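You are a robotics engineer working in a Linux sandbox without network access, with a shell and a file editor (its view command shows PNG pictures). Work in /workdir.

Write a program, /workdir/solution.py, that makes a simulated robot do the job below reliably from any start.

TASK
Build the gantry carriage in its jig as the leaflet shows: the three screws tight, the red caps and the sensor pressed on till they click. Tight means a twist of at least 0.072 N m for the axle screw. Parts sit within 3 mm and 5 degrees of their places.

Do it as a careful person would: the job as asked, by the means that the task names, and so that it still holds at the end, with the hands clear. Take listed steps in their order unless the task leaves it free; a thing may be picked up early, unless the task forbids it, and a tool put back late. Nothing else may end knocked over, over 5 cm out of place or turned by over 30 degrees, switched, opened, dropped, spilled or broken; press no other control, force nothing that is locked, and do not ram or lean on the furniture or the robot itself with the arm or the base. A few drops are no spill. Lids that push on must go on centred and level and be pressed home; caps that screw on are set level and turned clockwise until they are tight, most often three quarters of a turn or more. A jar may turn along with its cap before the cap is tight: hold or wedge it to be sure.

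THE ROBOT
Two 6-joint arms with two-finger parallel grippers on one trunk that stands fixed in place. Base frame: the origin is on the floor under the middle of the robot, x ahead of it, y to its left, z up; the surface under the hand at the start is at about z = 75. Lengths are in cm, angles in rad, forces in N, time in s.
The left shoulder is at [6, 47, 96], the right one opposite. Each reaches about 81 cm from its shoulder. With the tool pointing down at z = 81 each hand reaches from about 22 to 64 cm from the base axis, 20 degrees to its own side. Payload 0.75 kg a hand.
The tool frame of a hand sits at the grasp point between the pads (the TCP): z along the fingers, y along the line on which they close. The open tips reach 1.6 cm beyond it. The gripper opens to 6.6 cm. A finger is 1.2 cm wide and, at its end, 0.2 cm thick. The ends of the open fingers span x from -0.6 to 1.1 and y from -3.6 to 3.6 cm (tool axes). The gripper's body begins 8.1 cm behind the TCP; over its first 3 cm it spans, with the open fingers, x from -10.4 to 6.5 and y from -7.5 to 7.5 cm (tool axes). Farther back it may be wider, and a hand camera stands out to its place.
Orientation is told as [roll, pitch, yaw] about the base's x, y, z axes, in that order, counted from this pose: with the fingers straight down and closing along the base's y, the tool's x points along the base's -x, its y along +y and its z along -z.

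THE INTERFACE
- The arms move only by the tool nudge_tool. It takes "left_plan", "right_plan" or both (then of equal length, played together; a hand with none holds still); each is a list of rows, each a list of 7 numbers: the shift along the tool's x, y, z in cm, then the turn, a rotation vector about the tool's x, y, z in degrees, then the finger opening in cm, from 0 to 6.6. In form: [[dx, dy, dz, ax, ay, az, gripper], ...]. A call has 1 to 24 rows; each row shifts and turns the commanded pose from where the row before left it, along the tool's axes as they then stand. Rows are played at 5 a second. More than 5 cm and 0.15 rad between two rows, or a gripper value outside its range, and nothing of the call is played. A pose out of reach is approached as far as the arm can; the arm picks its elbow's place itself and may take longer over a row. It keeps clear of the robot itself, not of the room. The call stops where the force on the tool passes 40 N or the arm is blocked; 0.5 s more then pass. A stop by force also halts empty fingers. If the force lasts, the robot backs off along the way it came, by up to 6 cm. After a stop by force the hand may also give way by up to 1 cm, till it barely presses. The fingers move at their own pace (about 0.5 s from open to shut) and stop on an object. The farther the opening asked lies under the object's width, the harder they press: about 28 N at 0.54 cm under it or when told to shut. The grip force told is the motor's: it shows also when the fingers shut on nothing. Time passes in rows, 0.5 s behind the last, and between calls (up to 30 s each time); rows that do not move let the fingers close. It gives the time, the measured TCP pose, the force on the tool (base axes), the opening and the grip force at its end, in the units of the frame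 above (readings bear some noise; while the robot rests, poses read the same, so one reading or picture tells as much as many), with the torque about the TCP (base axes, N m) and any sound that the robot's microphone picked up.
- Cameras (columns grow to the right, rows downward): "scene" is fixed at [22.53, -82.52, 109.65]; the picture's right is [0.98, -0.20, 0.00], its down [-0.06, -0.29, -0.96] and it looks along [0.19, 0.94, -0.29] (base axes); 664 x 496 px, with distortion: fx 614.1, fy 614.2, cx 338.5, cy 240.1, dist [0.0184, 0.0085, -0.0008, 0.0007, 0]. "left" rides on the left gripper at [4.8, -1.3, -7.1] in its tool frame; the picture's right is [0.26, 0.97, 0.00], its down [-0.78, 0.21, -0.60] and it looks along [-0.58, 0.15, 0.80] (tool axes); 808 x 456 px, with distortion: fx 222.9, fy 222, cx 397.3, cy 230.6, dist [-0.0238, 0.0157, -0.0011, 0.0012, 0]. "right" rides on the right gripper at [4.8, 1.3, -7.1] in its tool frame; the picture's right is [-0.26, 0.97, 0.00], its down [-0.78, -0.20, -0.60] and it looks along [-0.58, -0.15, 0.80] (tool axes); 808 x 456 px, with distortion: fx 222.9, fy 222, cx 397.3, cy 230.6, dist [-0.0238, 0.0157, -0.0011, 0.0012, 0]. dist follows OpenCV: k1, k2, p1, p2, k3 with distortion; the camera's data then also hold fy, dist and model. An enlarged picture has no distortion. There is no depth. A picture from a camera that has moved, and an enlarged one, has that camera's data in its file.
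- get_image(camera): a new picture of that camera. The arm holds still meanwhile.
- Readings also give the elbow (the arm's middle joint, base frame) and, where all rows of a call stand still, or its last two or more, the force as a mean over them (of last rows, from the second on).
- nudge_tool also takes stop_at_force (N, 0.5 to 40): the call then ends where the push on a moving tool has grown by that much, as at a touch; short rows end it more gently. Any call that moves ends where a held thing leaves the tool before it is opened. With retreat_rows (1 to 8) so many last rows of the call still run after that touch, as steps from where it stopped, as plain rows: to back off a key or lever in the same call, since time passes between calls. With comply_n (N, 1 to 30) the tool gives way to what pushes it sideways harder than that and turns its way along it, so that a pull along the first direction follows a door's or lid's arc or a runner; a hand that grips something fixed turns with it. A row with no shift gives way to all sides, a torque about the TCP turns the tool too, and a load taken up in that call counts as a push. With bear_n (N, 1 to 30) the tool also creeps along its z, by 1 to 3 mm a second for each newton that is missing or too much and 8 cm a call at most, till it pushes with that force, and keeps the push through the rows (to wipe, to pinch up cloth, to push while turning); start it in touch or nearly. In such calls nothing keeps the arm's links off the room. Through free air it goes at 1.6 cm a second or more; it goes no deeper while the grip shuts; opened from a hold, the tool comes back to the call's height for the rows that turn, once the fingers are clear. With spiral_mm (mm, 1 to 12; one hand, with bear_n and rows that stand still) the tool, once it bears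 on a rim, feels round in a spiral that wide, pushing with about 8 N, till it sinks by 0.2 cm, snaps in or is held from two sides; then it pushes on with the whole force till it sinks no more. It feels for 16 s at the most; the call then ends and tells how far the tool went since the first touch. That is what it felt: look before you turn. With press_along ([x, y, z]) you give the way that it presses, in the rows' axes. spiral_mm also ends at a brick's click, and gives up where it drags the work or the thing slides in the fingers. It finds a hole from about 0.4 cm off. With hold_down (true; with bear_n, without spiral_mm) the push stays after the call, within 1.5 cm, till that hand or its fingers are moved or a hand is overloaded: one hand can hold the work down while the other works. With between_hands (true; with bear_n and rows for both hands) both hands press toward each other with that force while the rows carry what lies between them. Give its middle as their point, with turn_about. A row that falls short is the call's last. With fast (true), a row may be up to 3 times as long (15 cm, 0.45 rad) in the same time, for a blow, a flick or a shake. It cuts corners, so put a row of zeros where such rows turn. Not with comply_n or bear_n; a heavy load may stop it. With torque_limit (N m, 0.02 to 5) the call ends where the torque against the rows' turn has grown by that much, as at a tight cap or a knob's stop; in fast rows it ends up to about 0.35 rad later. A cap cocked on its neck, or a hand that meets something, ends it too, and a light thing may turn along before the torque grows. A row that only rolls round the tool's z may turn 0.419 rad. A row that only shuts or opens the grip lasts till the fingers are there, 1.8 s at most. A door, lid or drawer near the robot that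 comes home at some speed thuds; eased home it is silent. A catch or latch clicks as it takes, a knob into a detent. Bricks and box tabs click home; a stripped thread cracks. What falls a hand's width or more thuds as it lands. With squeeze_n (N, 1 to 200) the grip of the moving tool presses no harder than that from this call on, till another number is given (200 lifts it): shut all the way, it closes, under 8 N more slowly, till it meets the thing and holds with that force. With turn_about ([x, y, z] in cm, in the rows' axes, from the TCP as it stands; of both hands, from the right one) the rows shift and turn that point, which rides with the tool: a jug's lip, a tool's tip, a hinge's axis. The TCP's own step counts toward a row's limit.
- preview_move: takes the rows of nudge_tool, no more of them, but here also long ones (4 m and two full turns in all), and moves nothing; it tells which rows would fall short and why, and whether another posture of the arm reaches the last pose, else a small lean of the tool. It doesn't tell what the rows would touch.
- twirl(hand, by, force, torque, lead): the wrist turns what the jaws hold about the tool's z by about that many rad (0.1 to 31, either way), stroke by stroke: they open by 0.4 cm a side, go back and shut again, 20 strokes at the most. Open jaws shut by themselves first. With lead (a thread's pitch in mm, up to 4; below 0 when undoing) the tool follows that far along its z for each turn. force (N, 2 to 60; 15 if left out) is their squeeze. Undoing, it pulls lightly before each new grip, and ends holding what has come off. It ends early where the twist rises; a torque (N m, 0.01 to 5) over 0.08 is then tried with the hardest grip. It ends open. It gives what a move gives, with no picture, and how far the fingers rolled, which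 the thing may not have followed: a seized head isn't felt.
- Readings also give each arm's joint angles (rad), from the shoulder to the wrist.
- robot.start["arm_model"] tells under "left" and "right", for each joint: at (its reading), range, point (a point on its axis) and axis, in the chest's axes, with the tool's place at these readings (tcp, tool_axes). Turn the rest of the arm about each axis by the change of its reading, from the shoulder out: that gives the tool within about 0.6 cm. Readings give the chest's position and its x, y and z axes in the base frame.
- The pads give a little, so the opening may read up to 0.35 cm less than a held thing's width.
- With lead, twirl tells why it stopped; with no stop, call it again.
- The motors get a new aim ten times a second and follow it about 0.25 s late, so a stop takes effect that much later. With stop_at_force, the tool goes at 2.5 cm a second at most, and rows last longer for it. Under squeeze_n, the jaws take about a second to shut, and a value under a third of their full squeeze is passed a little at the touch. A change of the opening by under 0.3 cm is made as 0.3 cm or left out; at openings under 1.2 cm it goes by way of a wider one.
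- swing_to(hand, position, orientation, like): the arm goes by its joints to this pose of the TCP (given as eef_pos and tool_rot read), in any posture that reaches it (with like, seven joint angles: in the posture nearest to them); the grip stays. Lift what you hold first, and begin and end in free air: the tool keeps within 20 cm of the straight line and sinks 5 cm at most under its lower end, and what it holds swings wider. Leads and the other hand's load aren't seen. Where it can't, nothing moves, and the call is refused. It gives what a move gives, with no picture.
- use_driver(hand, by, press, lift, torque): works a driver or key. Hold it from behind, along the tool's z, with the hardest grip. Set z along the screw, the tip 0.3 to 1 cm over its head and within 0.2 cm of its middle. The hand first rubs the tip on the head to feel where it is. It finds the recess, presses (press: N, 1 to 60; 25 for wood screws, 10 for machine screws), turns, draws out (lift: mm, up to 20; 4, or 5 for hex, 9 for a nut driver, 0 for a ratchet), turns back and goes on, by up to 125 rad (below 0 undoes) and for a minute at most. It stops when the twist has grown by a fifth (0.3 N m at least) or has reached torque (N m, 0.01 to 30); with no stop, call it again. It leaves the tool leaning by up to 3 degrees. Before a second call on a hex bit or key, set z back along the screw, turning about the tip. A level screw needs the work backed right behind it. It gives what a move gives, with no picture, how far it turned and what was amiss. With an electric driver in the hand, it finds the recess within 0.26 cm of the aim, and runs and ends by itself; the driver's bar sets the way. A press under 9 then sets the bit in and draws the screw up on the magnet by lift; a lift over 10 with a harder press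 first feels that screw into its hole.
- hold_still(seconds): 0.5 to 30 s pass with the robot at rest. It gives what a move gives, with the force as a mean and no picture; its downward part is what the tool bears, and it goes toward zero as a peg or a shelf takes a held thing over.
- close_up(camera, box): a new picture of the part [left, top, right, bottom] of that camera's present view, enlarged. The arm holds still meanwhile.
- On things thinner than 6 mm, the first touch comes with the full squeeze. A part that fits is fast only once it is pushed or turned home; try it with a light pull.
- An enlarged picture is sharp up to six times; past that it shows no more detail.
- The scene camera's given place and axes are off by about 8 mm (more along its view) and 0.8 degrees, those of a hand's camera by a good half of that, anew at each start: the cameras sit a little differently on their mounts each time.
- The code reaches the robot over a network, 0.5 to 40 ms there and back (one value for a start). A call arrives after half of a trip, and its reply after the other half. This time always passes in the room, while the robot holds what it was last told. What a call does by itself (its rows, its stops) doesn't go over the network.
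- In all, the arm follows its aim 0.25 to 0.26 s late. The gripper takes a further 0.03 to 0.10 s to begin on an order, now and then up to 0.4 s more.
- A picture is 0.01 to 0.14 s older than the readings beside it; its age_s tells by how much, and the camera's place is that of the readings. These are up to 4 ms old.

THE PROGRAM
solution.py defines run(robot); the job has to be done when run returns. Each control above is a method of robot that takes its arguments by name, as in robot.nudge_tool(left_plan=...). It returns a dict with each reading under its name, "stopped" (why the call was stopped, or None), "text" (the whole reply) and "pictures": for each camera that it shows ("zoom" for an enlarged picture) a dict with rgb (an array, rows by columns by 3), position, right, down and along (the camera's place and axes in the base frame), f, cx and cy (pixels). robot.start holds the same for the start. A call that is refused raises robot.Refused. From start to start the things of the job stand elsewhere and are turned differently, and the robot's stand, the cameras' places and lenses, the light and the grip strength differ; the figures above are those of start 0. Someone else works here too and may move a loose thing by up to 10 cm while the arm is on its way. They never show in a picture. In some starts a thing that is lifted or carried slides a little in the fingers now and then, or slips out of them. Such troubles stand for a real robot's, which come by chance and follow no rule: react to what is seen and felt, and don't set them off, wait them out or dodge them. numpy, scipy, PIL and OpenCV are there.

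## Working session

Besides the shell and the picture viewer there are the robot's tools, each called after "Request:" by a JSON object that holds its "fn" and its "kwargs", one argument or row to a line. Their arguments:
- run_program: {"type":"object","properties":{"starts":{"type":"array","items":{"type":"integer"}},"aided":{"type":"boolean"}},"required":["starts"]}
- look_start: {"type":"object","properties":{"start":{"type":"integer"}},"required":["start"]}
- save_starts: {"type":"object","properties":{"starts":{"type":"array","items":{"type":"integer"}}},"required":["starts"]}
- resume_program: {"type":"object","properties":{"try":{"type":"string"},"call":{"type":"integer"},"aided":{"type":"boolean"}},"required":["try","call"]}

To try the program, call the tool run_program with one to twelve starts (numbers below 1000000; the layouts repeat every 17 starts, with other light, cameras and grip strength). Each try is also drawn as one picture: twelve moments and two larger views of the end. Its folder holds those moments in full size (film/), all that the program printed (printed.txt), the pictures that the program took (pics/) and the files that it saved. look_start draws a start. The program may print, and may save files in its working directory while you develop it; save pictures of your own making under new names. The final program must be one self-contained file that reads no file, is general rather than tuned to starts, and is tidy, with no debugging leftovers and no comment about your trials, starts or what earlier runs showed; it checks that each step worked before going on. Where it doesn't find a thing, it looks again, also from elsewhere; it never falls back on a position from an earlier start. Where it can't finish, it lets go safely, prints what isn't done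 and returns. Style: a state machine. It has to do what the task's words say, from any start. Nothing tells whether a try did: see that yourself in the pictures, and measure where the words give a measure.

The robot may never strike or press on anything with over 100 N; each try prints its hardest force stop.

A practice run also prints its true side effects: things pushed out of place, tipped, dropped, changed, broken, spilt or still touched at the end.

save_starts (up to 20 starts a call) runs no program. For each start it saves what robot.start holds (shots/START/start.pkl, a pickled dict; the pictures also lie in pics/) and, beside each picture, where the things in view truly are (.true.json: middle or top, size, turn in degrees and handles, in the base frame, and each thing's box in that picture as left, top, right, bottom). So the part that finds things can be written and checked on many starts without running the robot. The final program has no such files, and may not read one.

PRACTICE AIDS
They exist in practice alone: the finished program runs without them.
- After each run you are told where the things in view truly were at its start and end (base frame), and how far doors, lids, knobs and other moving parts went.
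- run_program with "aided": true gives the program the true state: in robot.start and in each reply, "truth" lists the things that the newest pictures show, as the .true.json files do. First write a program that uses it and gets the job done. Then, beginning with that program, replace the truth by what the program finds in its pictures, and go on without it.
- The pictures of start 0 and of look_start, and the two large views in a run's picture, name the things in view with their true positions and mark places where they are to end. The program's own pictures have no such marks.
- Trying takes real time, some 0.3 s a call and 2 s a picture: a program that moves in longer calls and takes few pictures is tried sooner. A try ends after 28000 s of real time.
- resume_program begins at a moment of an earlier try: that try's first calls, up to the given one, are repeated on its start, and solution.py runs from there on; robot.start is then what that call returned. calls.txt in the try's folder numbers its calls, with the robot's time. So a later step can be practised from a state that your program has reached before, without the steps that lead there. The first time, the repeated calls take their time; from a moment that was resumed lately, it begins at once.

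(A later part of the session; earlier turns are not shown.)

```bash
cd /workdir/dev; cat src/70_plan.py; cat src/20_shapes.py
```

```text
# --------------------------------------------------------------------------------------- planning

GAP = 0.9  # how much wider than a part the fingers open
HOVER = 3.0
BRUSH = 0.45  # how much room may be lacking where there is no other way
RELAY_COST = 6.0
HOOK_COST = 12.0
AWKWARD = 9.0  # the cost from which on a part is hard to pick


class Purpose(Enum):
    FIT = auto()
    RELAY = auto()
    HOOK = auto()


@dataclass
class Move:
    """One carrying of a part: by which hand and grasp, from which pose to which."""
    hand: Hand
    part: Part
    grasp: Grasp
    source: np.ndarray
    target: np.ndarray
    purpose: Purpose
    cost: float


def grasp_costs(hand, relief, kind, pose, rise=HOVER, precise=False, tight=False):
    """What speaks against holding a part at this pose, for each of its symmetries and grasps."""
    tools = pose @ kind.symmetries[:, None] @ np.array([grasp.pose for grasp in kind.grasps])
    costs = np.full(tools.shape[:2], np.inf)
    widths = np.array([grasp.width for grasp in kind.grasps])
    for width in np.unique(widths):
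        rolls = tools[..., 2, 1] * (1 if width > 0 else 0.3)  # shut fingers need not be level
        chosen = (widths == width) & (abs(rolls) < 0.52) & (tools[..., 2, 2] < -0.57)
        tool = tools[chosen]
        postures = hand.arm.solve(tool)
        cost = np.maximum(hand.arm.strain(postures), hand.arm.strain(hand.arm.solve(lifted(tool, rise))))
        cost += 0.4 * (angle_between(tool[:, :3, 2], -UP) / deg(30)) ** 2 + 30 * rolls[chosen] ** 2
        cost += np.clip(norm((origin(tool) - hand.arm.shoulder)[:, :2], axis=1) / 15 - 3.3, 0, None) ** 2
        sight = apply(tool, TIP) - origin(tool @ hand.nominal_mount)
        cost += (0.8 if precise else 0.2) * (angle_between(sight, -UP) / deg(30)) ** 2
        if not precise:
            below = (invert(lifted(tool, rise)) @ np.r_[apply(pose, kind.middle), 1])[:, :3]
            cost += 3 * fingers(width + GAP).hides(origin(hand.nominal_mount), below, 0.05)
        reached = np.isfinite(cost)
        if reached.any():
            room = relief.room(hand, postures[reached], gripper_cloud(hand, width + GAP, tight))
            narrowness = 3 * np.clip(1 - room / 1.1, 0, 1) ** 2 - 25 * np.minimum(room, 0)
            cost[reached] += np.where(room < -BRUSH * tight, np.inf, narrowness)
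        costs[chosen] = np.where(reached, cost, np.inf)
    return costs + [grasp.cost for grasp in kind.grasps]


def pressing_grasp(hands, relief, kind, seat):
    """The hand, the opening and the tool's pose in the part's frame with which to press a part into its seat."""
    opening = {CAP: 0.0, SENSOR: 1.7}.get(kind, 1.25)
    grasps = [grasp for lean in LEANS
              for grasp in pinches(2 * kind.middle, opening - GAP, 0, [lean], offsets=[-0.35 * np.sign(lean)])]
    costs = np.array([grasp_costs(hand, relief, replace(kind, grasps=grasps), lifted(seat, 0.2)) for hand in hands])
    costs += np.abs(LEANS) / 8
    if not np.isfinite(costs.min()):
        raise Trouble(f'no hand has room to press the {kind.name}')
    h, symmetry, g = np.unravel_index(costs.argmin(), costs.shape)
    return hands[h], opening, kind.symmetries[symmetry] @ grasps[g].pose


def free_places(relief, kind, count=10):
    """Places on the bench, well apart, where there is room to set a part down."""
    places = lattice((28.5, 50), (-36, 36), (relief.level + 0.2,) * 2)[::2]
    merit = np.minimum(relief.distance(places) - kind.radius, 5) - 0.02 * abs(places[:, 1])
    merit[relief.distance(places) < kind.radius + 1.5] = -np.inf
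    for _ in range(count):
        if np.isfinite(merit.max()):
            place = places[merit.argmax()]
            merit[norm(places - place, axis=1) < 7] = -np.inf
            yield place - 0.2 * UP


def picking_costs(hands, relief, part, kind, tight=False):
    """What speaks against picking a part with each hand, symmetry and grasp of a kind. Failed attitudes count too."""
    costs = np.array([grasp_costs(hand, relief, kind, part.pose, tight=tight) for hand in hands])
    tools = part.pose @ kind.symmetries[:, None] @ np.array([grasp.pose for grasp in kind.grasps])
    for failed in part.failed_grasps:
        costs += 2.5 * np.exp(-3 * ((tools - failed)[..., :3, :3] ** 2).sum((2, 3)))
    return costs


def plan_move(hands, bench, part, seat, lead_in, relays):
    """The first move of the cheapest way to bring a part to its seat, if allowed by way of other places."""
    kind, relief = part.kind, Relief(bench, part)

    def costs_at(pose, rise=HOVER, precise=False):
        return np.array([grasp_costs(hand, relief, kind, pose, rise, precise) for hand in hands])

    poses, costs, rest = [seat], [costs_at(seat, lead_in + 1.5, True)], np.zeros(1)
    if relays:
        for place, tip in itertools.product(free_places(relief, kind), kind.rests):
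            for yaw in np.arange(0, 360, 30) if tip else np.arange(0, 360 / kind.folds, 20):
                poses.append(kind.lying(place, deg(yaw), tip))
                costs.append(costs_at(poses[-1]))
        rest = np.r_[0, np.full(len(poses) - 1, np.inf)]
    least = np.array(costs).min(2)
    for _ in range(2 * relays):
        onward = (least + rest[:, None, None]).min(0)
        rest[1:] = RELAY_COST + (least[1:] + onward).min((1, 2))
    picking = picking_costs(hands, relief, part, kind)
    totals = picking.min(1) + least + rest[:, None, None]
    node, h, g = np.unravel_index(totals.argmin(), totals.shape)
    source = part.pose @ kind.symmetries[picking[h, :, g].argmin()]
    target = poses[node] @ kind.symmetries[costs[node][h, :, g].argmin()]
    return Move(hands[h], part, kind.grasps[g], source, target, Purpose.RELAY if node else Purpose.FIT, totals.min())


def rough_grasps(part):
    """Grasps across a part from all sides, with the fingertips just off the mat. Square ones are best."""
    if part.kind is PLATE:
        return PLATE.grasps
    points, grasps = apply(part.pose, lathe(HEAD) if part.kind is SCREW else part.kind.shape.points), []
    offsets = 0.32 * np.array(list(itertools.product((-1, 0, 1), (-1, 0, 1), (0,))))
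    for angle in deg(np.arange(0, 360, 15)):
        side = turn(2, heading(part.pose[:3, 1]) - np.pi / 2 + angle)
        low, high = np.percentile(apply(invert(side), points), (0, 100), axis=0)
        width = np.ceil(5 * (high - low)[1] - 0.1) / 5
        tips = fingers(width + GAP, 0.02).points - TIP
        askew = {SCREW: 8 * np.tan(angle) ** 2,
                 SENSOR: 3 * np.sin(2 * angle) ** 2 + np.sin(angle) ** 2}.get(part.kind, 0)
        for pitch, roll in itertools.product(deg(np.arange(-54, 55, 3)), np.linspace(-0.42, 0.42, 5) / width):
            attitude = pointing(0, pitch, roll)
            height = low[2] + 0.1 - (tips @ attitude[2, :3]).min()
            place = np.r_[(low + high)[:2] / 2 + (0.25 * np.sin(pitch), 0), height]
            poses = invert(part.pose) @ side @ shift(place + offsets) @ attitude @ shift(-TIP)
            grasps += [Grasp(pose, width, askew + 4 * norm(offset), rough=True) for pose, offset in zip(poses, offsets)]
    return grasps


def plan_clearing(hands, relief, part):
    """The cheapest move that takes a part from an awkward place to one where it is easy to pick."""
    kind = replace(part.kind, folds=1, grasps=rough_grasps(part))
    picking = picking_costs(hands, relief, part, kind, tight=True)[:, 0]
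    best = picking.min(0).argsort()[:20]
    kind.grasps, picking = [kind.grasps[g] for g in best], picking[:, best]
    moves = [Move(hands[0], part, kind.grasps[0], part.pose, part.pose, Purpose.RELAY, np.inf)]
    for place, yaw in itertools.product(free_places(relief, part.kind), deg(np.arange(0, 360, 30))):
        target = shift(place * (1, 1, 0)) @ turn(2, yaw) @ shift(part.middle * (-1, -1, 0)) @ part.pose
        totals = picking + [grasp_costs(hand, relief, kind, target, tight=True)[0] for hand in hands]
        if totals.min() < min(move.cost for move in moves):
            h, g = np.unravel_index(totals.argmin(), totals.shape)
            onward = min(grasp_costs(hand, relief, part.kind, target).min() for hand in hands)
            moves.append(Move(hands[h], part, kind.grasps[g], part.pose, target, Purpose.RELAY, totals.min() + onward))
    return min(moves, key=lambda move: move.cost)


def toppling(bench, move):
    """Where to let go of a held screw aslant, so that it falls over even if it was picked standing on its head."""
    kind, relief = replace(SCREW, folds=2, grasps=[move.grasp]), Relief(bench, move.part)
    poses = [kind.lying(place, deg(yaw), tip)
             for place, yaw, tip in itertools.product(free_places(relief, kind), range(0, 360, 30), (20, 136))]
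    costs = np.array([grasp_costs(move.hand, relief, kind, pose)[:, 0] for pose in poses])
    best, symmetry = np.unravel_index(costs.argmin(), costs.shape)
    return poses[best] @ kind.symmetries[symmetry]


def driver_over(hand, relief, point):
    """The pose of the upright driver with its tip at a point in which the hand is most at ease, and its cost."""
    grasp, turns = DRIVER.grasps[0], heading(point - hand.arm.shoulder) + deg(np.arange(-60, -9, 5))
    poses = shift(point) @ turn(2, turns)
    low, high = (hand.arm.solve(lifted(poses, height) @ grasp.pose) for height in (0, HOVER + 1))
    costs = np.maximum(hand.arm.strain(low), hand.arm.strain(high))
    reached = np.isfinite(costs)
    if reached.any():
        costs[reached] += 10 * np.clip(1 - relief.room(hand, low[reached], gripper_cloud(hand, grasp.width)), 0, None)
    return poses[costs.argmin()], costs.min()


def plan_hooking(hands, relief, part):
    """The cheapest way to draw a part into the open with the electric driver's tip, set into its bore or behind it.

    The grasp of this move is the driver's pose in the part's frame.
    """
    hand, kind, bored = hands[1], part.kind, part.kind.close_shape.bore is not None
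    upright, foot = kind if len(kind.tips) == 1 else CAP, np.r_[part.middle[:2], relief.level + 0.2]
    moves = [Move(hand, part, None, part.pose, part.pose, Purpose.HOOK, np.inf)]
    for direction in circle(1, 0, corners=16):
        rear = ((apply(part.pose, kind.shape.points) - foot) @ direction).min()
        tip = foot + (0.2 * UP if bored else (rear - 0.7) * direction)
        first, first_cost = driver_over(hand, relief, tip)
        grasp = Grasp(invert(part.pose) @ first, 0.0, first_cost)
        for way in np.outer(np.arange(1, 13 if bored else 8), direction) if relief.distance(tip) > 0.6 else ():
            last, last_cost = driver_over(hand, relief, tip + way)
            cost = max(first_cost, last_cost)
            if relief.distance(foot + way) < kind.radius or cost > HOOK_COST:
                break
            place = shift(foot + way - 0.2 * UP)
            onward = min(grasp_costs(other, relief, upright, place, tight=True).min() for other in hands)
            moves.append(Move(hand, part, grasp, part.pose, last @ invert(grasp.pose), Purpose.HOOK,
                              HOOK_COST * (1 if bored else 1.5) + cost + min(onward, 25) + max(4 - norm(way), 0)))
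    return min(moves, key=lambda move: move.cost)


def plan_freeing(hands, bench, part):
    """Carries a part from an awkward place, or first a smaller obstacle beside it. Failing that, draws it out."""
    cluster = [other for other in bench.loose() if other is part or other.kind is not PLATE
               and norm(other.middle - part.middle) < other.kind.radius + part.kind.radius + 0.3]
    move = min((plan_clearing(hands, Relief(bench, other), other) for other in cluster), key=lambda move: move.cost)
    if move.cost > HOOK_COST:
        return min(move, plan_hooking(hands, Relief(bench, part), part), key=lambda move: move.cost)
    return move


# ----------------------------------------------------------------------------------------- shapes

# Colour step from the outside to the inside of an edge; 'any' takes a step of whatever colour.
EDGE_COLOURS = dict(purple=(0, -0.9, 0.9), warm=(0.7, 0, -0.7), red=(0.8, -0.8, 0), blue=(0, -0.8, 0.8),
                    light=(0.35, 0.35, 0.35), dark=(-0.35, -0.35, -0.35), any=(0, 0, 0))


def circle(radius, z, centre=(0, 0), corners=32):
    a = np.arange(corners) * 2 * np.pi / corners
    return np.c_[centre[0] + radius * np.cos(a), centre[1] + radius * np.sin(a), np.full(corners, z)]


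def oblong(length, width, z, radius=0.0, centre=(0, 0)):
    arc = np.linspace(0, np.pi / 2, 5 if radius else 1)
    corners = [np.c_[sx * (length / 2 - radius) + radius * np.cos(arc + k * np.pi / 2),
                     sy * (width / 2 - radius) + radius * np.sin(arc + k * np.pi / 2)]
               for k, (sx, sy) in enumerate(((1, 1), (-1, 1), (-1, -1), (1, -1)))]
    return np.c_[np.vstack(corners) + centre, np.full(4 * len(arc), z)]


def lathe(profile, centre=(0, 0), corners=32):
    return np.vstack([circle(radius, z, centre, corners) for radius, z in profile])


def slab(length, width, bottom, top, radius=0.0, bevel=0.0, centre=(0, 0)):
    levels = ((bevel, bottom), (0, bottom + bevel), (0, top - bevel), (bevel, top))
    return np.unique(np.vstack([oblong(length - 2 * inset, width - 2 * inset, z, max(radius - inset, 0), centre)
                                for inset, z in levels]), axis=0)


def rounded_bar(width, bottom, top, radius):
    return np.vstack([oblong(*2 * [width - 2 * radius * (1 - np.cos(a))], z, max(radius * np.cos(a), 1e-3))
                      for a in np.linspace(0, np.pi / 2, 4)
                      for z in (bottom + radius * (1 - np.sin(a)), top - radius * (1 - np.sin(a)))])


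class Shape:
    """Convex solids and flat outlines on them, each with the colour step that shows at its edges.

    A bore is a prism along z, given by its corners, that can be seen through. The solids of a plain shape do not
    stand out against each other. Blur tells how far an edge may show beside its place.
    """

    def __init__(self, solids, outlines=(), bore=None, plain=False, blur=0.01):
        self.bore, self.plain, self.blur = bore, plain, blur
        self.solids = [points for points, _ in solids]
        self.points = np.vstack(self.solids)
        self.planes, edges = [], []
        for points, colour in solids:
            hull = ConvexHull(points)
            self.planes.append(np.unique(hull.equations.round(5), axis=0))
            normals = hull.equations[:, :3]
            for face, k in itertools.product(range(len(normals) if colour else 0), range(3)):
                other = hull.neighbors[face, k]
                if other > face and normals[face] @ normals[other] < 0.99999:
                    ends = points[np.delete(hull.simplices[face], k)]
                    edges.append([*ends, normals[face], normals[other], normals[face] + normals[other],
                                  EDGE_COLOURS[colour]])
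        for points, colour in outlines:
            following = np.roll(points, -1, 0)
            normal = np.cross(points, following).sum(0)
            normal /= norm(normal)
            edges += [[a, b, normal, np.zeros(3), np.cross(b - a, normal), EDGE_COLOURS[colour]]
                      for a, b in zip(points, following)]
        edges = np.array(edges, float).reshape(-1, 6, 3).transpose(1, 0, 2)
        self.start, self.end, self.face, self.other_face, self.outward, self.colour = edges

    @cached_property
    def surface(self):
        """Points on the solids, so close together that no post slips between them."""
        corners = np.vstack([solid[ConvexHull(solid).simplices] for solid in self.solids])
        points = np.linspace(corners, np.roll(corners, 1, 1), 20).reshape(-1, 3)
        points = points[points[:, 2].argsort()]
        return points[np.unique((points / (0.8, 0.8, 2.0)).round(), axis=0, return_index=True)[1]]

    def hides(self, eye, points, margin=-0.015):
        """Which of the points lie behind one of the solids, grown by the margin."""
        hidden = np.zeros(len(points), bool)
        for planes in self.planes:
            slope = (points - eye) @ planes[:, :3].T
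            crossing = (margin - planes[:, :3] @ eye - planes[:, 3]) / np.where(abs(slope) < 1e-9, 1e-9, slope)
            enter, leave = np.where(slope < 0, crossing, 0).max(1), np.where(slope >= 0, crossing, 9).min(1)
            hidden |= (enter < leave) & (enter < 1 - 0.12 / norm(points - eye, axis=1))
        if self.bore is not None:
            mouth = points + (eye - points) * ((self.bore[0, 2] - points[:, 2]) / (eye[2] - points[:, 2]))[:, None]
            sides = ConvexHull(self.bore[:, :2]).equations
            hidden &= (np.stack([mouth, points])[..., :2] @ sides[:, :2].T + sides[:, 2]).max((0, 2)) > 0.002
        return hidden

    def visible_edges(self, eye, gap):
        """Edge points an angle apart as seen from the eye, with their direction, outward side and colour."""
        sight = eye - (self.start + self.end) / 2
        distance = norm(sight, axis=1)
        grazing = 0.12 * distance * ~self.other_face.any(1)
        shown = np.flatnonzero(((self.face * sight).sum(1) > grazing) != ((self.other_face * sight).sum(1) > 0))
        along = self.end - self.start
        lengths = (norm(np.cross(along, sight), axis=1) / distance ** 2)[shown]
        marks = np.arange(gap / 2, lengths.sum(), gap)
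        k = np.searchsorted(np.cumsum(lengths), marks)
        edge = shown[k]
        points = self.end[edge] - ((np.cumsum(lengths)[k] - marks) / lengths[k])[:, None] * along[edge]
        keep = ~self.hides(eye, points)
        if self.plain:
            keep &= ~(self.other_face[edge].any(1) & self.hides(eye, 2 * (points + 0.1 * self.outward[edge]) - eye))
        return points[keep], along[edge][keep], self.outward[edge][keep], self.colour[edge][keep]


def tube(shape, bore, corners=32, outlines=()):
    """A hollow part as it shows against any background, with both rims of its bore, which tell its tilt."""
    rims = [circle(bore, z, corners=corners) for z in (0.08, shape.points[:, 2].max() - 0.08)]
    return Shape([(solid, 'any') for solid in shape.solids], [(rim, 'any') for rim in rims] + list(outlines), rims[1])


# The jig's frame lies on the bench under its middle, with x towards the pair of posts.
POSTS = ((3.6, 4.2), (3.6, -4.2), (-3.6, 0.0))
BASE_TOP, POST_TOP = 1.35, 4.5
PINS, STUD = ((-2.0, 3.8), (-2.0, -3.8)), (3.8, 0.0)
PLATE_TOP, PIN_FOOT, PIN_TOP, STUD_TOP = 0.6, 0.8, 3.1, 1.3

JIG = Shape([(slab(14.4, 16.4, 0, 0.57, 0.6, 0.04), 'dark'), (slab(11, 13, 0.57, BASE_TOP, 0.75, 0.05), None)]
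            + [(slab(*size, 0.57, 1.2, 0, 0.1, (sx * x, sy * y)), 'warm')
               for size, x, y in (((0.8, 2.0), 5.93, 4.7), ((2.0, 0.8), 3.7, 6.93)) for sx in (1, -1) for sy in (1, -1)]
            + [(lathe([(0.5, BASE_TOP), (0.5, POST_TOP - 0.1), (0.4, POST_TOP)], post), 'any') for post in POSTS],
            [(oblong(11, 13, BASE_TOP, 0.75), 'purple'), (oblong(1.1, 4.4, BASE_TOP + 0.01, 0, (0.6, 0)), 'light')])
JIG_BASE, JIG_TOP = (Shape([(solid, None) for solid in solids]) for solids in (JIG.solids[:1], JIG.solids[1:]))

ROUND_SPACER_SHAPE = Shape([(lathe([(0.74, 0), (0.8, 0.06), (0.8, 0.94), (0.74, 1)]), None)],
                           [(circle(0.8, 0.945), 'light'), (circle(0.52, 0.92), 'dark')])
HEX_SPACER_SHAPE = Shape([(lathe([(0.92, 0), (0.98, 0.05), (0.98, 0.95), (0.92, 1)], corners=6), None)],
                         [(circle(0.98, 0.955, corners=6), 'warm'), (circle(0.52, 0.92, corners=6), 'dark')])
BEARING = [(circle(1.15, 1.1), 'dark'), (circle(0.73, 1.1), 'light')]
WHEEL_SHAPE = Shape([(lathe([(1.61, 0), (1.95, 0.3), (1.95, 0.8), (1.61, 1.1)]), 'light')], BEARING)
PIN_PROFILES = ([(0.4, PIN_FOOT), (0.4, PIN_TOP - 0.12), (0.28, PIN_TOP)], [(0.6, PLATE_TOP), (0.6, PIN_FOOT)])
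PLATE_SHAPE = Shape([(slab(10.4, 12.4, 0, PLATE_TOP, 0.7, 0.04), None),
                     (slab(2.4, 3.6, 0.5, 2.6, 0.25, 0.1, (0.2, 0)), 'dark'),
                     (slab(0.7, 1.3, 0.55, STUD_TOP, 0, 0.08, STUD), 'warm')]
                    + [(lathe(profile, pin), 'any') for pin in PINS for profile in PIN_PROFILES],
                    [(oblong(10.3, 12.3, PLATE_TOP, 0.65), 'light')]
                    + [(circle(0.35, PLATE_TOP, post), 'any') for post in POSTS])
SCREW_LENGTH, SCREW_TRAVEL = 1.6, 0.5
RIM_ONLY = (0.45, 0.725)  # openings at which the fingers have caught only the rim of its head
SHANK, HEAD = [(0.18, 0), (0.25, 0.1), (0.25, 1.2)], [(0.455, 1.2), (0.455, 1.41), (0.435, 1.53), (0.365, 1.6)]
SCREW_SHAPE = Shape([(lathe(profile, corners=16), 'any') for profile in (SHANK, HEAD)],
                    [(circle(radius, 1.6, corners=16), 'any') for radius in (0.275, 0.365)])
SCREW_RINGS = lathe(SHANK + HEAD + [(0.275, 1.601), (0.01, 1.601)], corners=16).reshape(-1, 16, 3)
SCREW_FACETS = np.stack([SCREW_RINGS[:-1], np.roll(SCREW_RINGS[:-1], -1, 1), np.roll(SCREW_RINGS[1:], -1, 1),
                         SCREW_RINGS[1:]], 2).reshape(-1, 4, 3)
IDLER_SHAPE = Shape([(lathe([(1.2, 0), (1.2, 0.1), (1.05, 0.2)]), 'blue'), (lathe([(1.05, 0.2), (1.05, 1.2)]), None),
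                     (lathe([(1.05, 1.2), (1.2, 1.3), (1.2, 1.4)]), 'blue')], [(circle(0.5, 1.4), 'dark')])
CAP_SHAPE = Shape([(lathe([(0.67, 0), (0.7, 0.03), (0.7, 0.98), (0.58, 1.1)]), 'red')])
SENSOR_SHAPE = Shape([(slab(1.56, 2.76, 0, 0.98, 0, 0.05), 'dark')]
                     + [(slab(1.56, 0.87, 0.93, 2.16, 0, 0.05, (0, y)), 'dark') for y in (0.945, -0.945)],
                     [(circle(0.14, 2.17, (0, y), 12), 'red') for y in (0.945, -0.945)], plain=True, blur=0.06)

# The electric driver's frame lies at its tip. The red end of its bar points along -x.
DRIVER_SHAPE = Shape([(lathe([(0.07, 0), (0.29, 0.72), (0.29, 2.35)]), 'any'),
                      (lathe([(0.33, 2.31), (0.33, 8.62)]), 'any'),
                      (lathe([(0.79, 8.55), (1.43, 9.28), (1.43, 11.17)]), 'dark'),
                      (slab(3.06, 0.78, 9.68, 10.6, 0, 0.04, (-1.53, 0)), 'red'),
                      (rounded_bar(4.17, 11.07, 21.85, 0.6), 'warm')])

# The stand with its two drivers and the screw bar are fitted beside the jig.
STAND_TOP, STAND_PLACE, DRIVER_PLACE = 7.0, shift([12.0, -25.0, 0]), shift([0.1, 4.3, 0.9])
STAND_BLOCK = Shape([(slab(6.9, 19, 0, STAND_TOP), None)])
STAND_SHAPE = Shape([(solid, None) for solid in (
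    STAND_BLOCK.points, slab(3.7, 3.9, 12, 22.4, centre=(-0.3, 4.25)), slab(6.6, 0.9, 12, 13, centre=(-0.3, 4.25)),
    lathe([(1.3, 10), (1.3, 12)], (-0.1, 4.2), 12), lathe([(1.4, 10), (1.4, 19.3)], (0, -4), 12))])
BAR_SHAPE = Shape([(slab(3.2, 12.5, 0, 1.7), None), (slab(2, 15.6, 0, 0.3), None)])
JIG_FITTINGS = ((STAND_SHAPE, STAND_PLACE), (BAR_SHAPE, shift([3.0, -20.5, 0])))

TIP = np.array([0.38, 0.0, 1.65])  # middle between the ends of the fingers, in the tool frame
TIP_HALF_WIDTH = 0.49


def finger_section(depth, opening):
    """Corners of one finger's cross-section, so far behind its end."""
    taper = min(depth, 7.5)
    xs = (TIP[0] - TIP_HALF_WIDTH - 0.36 * taper, TIP[0] + TIP_HALF_WIDTH + 0.2 * taper)
    ys = (opening / 2 + 0.097 * taper, opening / 2 + min(0.16 + 0.447 * depth, 3.0))
    return np.array([(x, y, TIP[2] - depth) for x in xs for y in ys])


def fingers(opening, length=9.5):
    finger = np.vstack([finger_section(min(depth, length), opening) for depth in (0, 6.4, 9.5)])
    return Shape([(finger, 'dark'), (finger * [1, -1, 1], 'dark')])
```

```bash
cd /workdir/dev; cat t96.py; python3 t96.py 070 | tail -60; ls ../runs | sed 's/_start.*//' | uniq -c | tail -20; cat rs
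```

```text
from dbg import *
import glob,re
rows=[]
for f in sorted(sum((glob.glob('/workdir/runs/%s_start*/log.txt'%p) for p in sys.argv[1:]),[])):
    run=f.split('/')[3]; L=open(f).read().splitlines(); mv=None; marks=None
    for i,l in enumerate(L):
        if l.startswith('    move '): mv=l
        if l.startswith('FIT call') and mv and 'screw' in mv:
            call=int(l.split()[2]); marks=marks or pickle.load(open(f'/workdir/runs/{run}/marks.pkl','rb'))
            u=U(io.BytesIO(zlib.decompress(marks[call]))); u.proxy=None; A=u.load()
            ih=A.in_hand; held=[x for x in L[i:i+9] if x.startswith('    held')]
            if not held: continue
            v=[float(t) for t in re.findall(r'-?\d+\.\d*',held[0])]
            R=Rotation.from_rotvec(np.radians(v[4:7])).as_matrix(); n=ih.copy(); n[:3,:3]=R@ih[:3,:3]; n[:3,3]+=np.array(v[1:4])/10; ih=n
            clear=apply(invert(ih),fingers(0.85).points)[:,2].min()-0.6
            g=A.move.grasp.pose; t=np.degrees(angle_between((A.move.source@g)[:3,2],-UP)); off=(apply(invert(g),[0,0,1.34])-TIP)[0]*np.sign(g[2,0])
            h=apply(ih,[0,0,1.34])-TIP; h[0]*=np.sign(g[2,0])
            rows.append((t,np.degrees(angle_between(g[:3,2],-UP)),10*off,10*clear,10*h[0],-10*h[2],g[2,0]>0))
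R=np.array(rows)
for key in sorted({(round(r[0]),round(r[1]),round(r[2],1)) for r in R}):
    S=R[[(round(r[0]),round(r[1]),round(r[2],1))==key for r in R]]
    print(key,len(S),'camtop',int(S[:,6].sum()),'clear',S[:,3].mean().round(1),S[:,3].std().round(1),'across',S[:,4].mean().round(1),S[:,4].std().round(1),'depth',S[:,5].mean().round(1),S[:,5].std().round(1), 'min',S[:,5].min().round(1))
print(len(R),np.percentile(R[:,3],(0,5,25,50,75,95,100)))
print(R[R[:,6]==0].round(1)); T=R[R[:,6]==1]; print(np.percentile(T[:,5],(0,2,10,50,90,100)),np.percentile(T[:,4],(0,2,10,50,90,100)))
(23, 55, np.float64(-1.6)) 1 camtop 1 clear 3.4 0.0 across -2.7 0.0 depth 2.9 0.0 min 2.9
(23, 55, np.float64(-0.0)) 5 camtop 5 clear 0.8 1.1 across -0.0 1.3 depth 4.0 0.4 min 3.5
(23, 55, np.float64(1.6)) 1 camtop 0 clear 3.2 0.0 across -0.3 0.0 depth 0.2 0.0 min 0.2
(28, 50, np.float64(-1.6)) 1 camtop 1 clear 3.9 0.0 across -2.4 0.0 depth 2.1 0.0 min 2.1
(28, 50, np.float64(0.0)) 5 camtop 5 clear 1.1 0.9 across 0.0 0.8 depth 3.4 0.5 min 2.9
(28, 50, np.float64(1.6)) 2 camtop 2 clear -1.0 0.2 across 1.8 0.2 depth 4.5 0.1 min 4.4
(33, 45, np.float64(0.0)) 9 camtop 9 clear 0.9 0.6 across 0.6 0.5 depth 3.3 0.4 min 2.7
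(33, 45, np.float64(1.6)) 1 camtop 1 clear -0.5 0.0 across 1.5 0.0 depth 4.2 0.0 min 4.2
(38, 40, np.float64(-0.0)) 7 camtop 7 clear 0.0 0.7 across 1.6 0.6 depth 3.8 0.7 min 2.8
(43, 35, np.float64(-0.0)) 3 camtop 3 clear 2.3 0.5 across 0.2 0.4 depth 2.3 0.5 min 1.9
(48, 30, np.float64(0.0)) 1 camtop 1 clear 1.9 0.0 across 0.9 0.0 depth 2.9 0.0 min 2.9
36 [-1.2  -0.9   0.01  0.91  1.74  3.26  3.93]
[[23.  55.   1.6  3.2 -0.3  0.2  0. ]]
[1.86 2.04 2.76 3.48 4.42 4.75] [-2.75 -2.53 -0.97  0.68  1.9   2.4 ]
      6 060
     12 061
      2 062
     12 063
     12 064
      1 065
      1 066
      1 067
     12 068
      1 069
     12 070
      1 071
      1 072
      1 073
      1 074
      1 075
      1 076
      1 077
      1 078
     12 079
#!/bin/bash
# rs RUN CALL 'until-expression' 'statement run first'
cd /workdir; python3 dev/build.py
if [ "$1" = 0 ]; then R=None; else R="('$1',$2)"; fi
cat > solution.py <<EOT
import sys; sys.path.insert(0,'/workdir/dev')
from dbg import *
def pre(A): ${4:-pass}
def run(robot): drive(robot,$R,until=lambda A:${3:-False},pre=pre)
EOT
```

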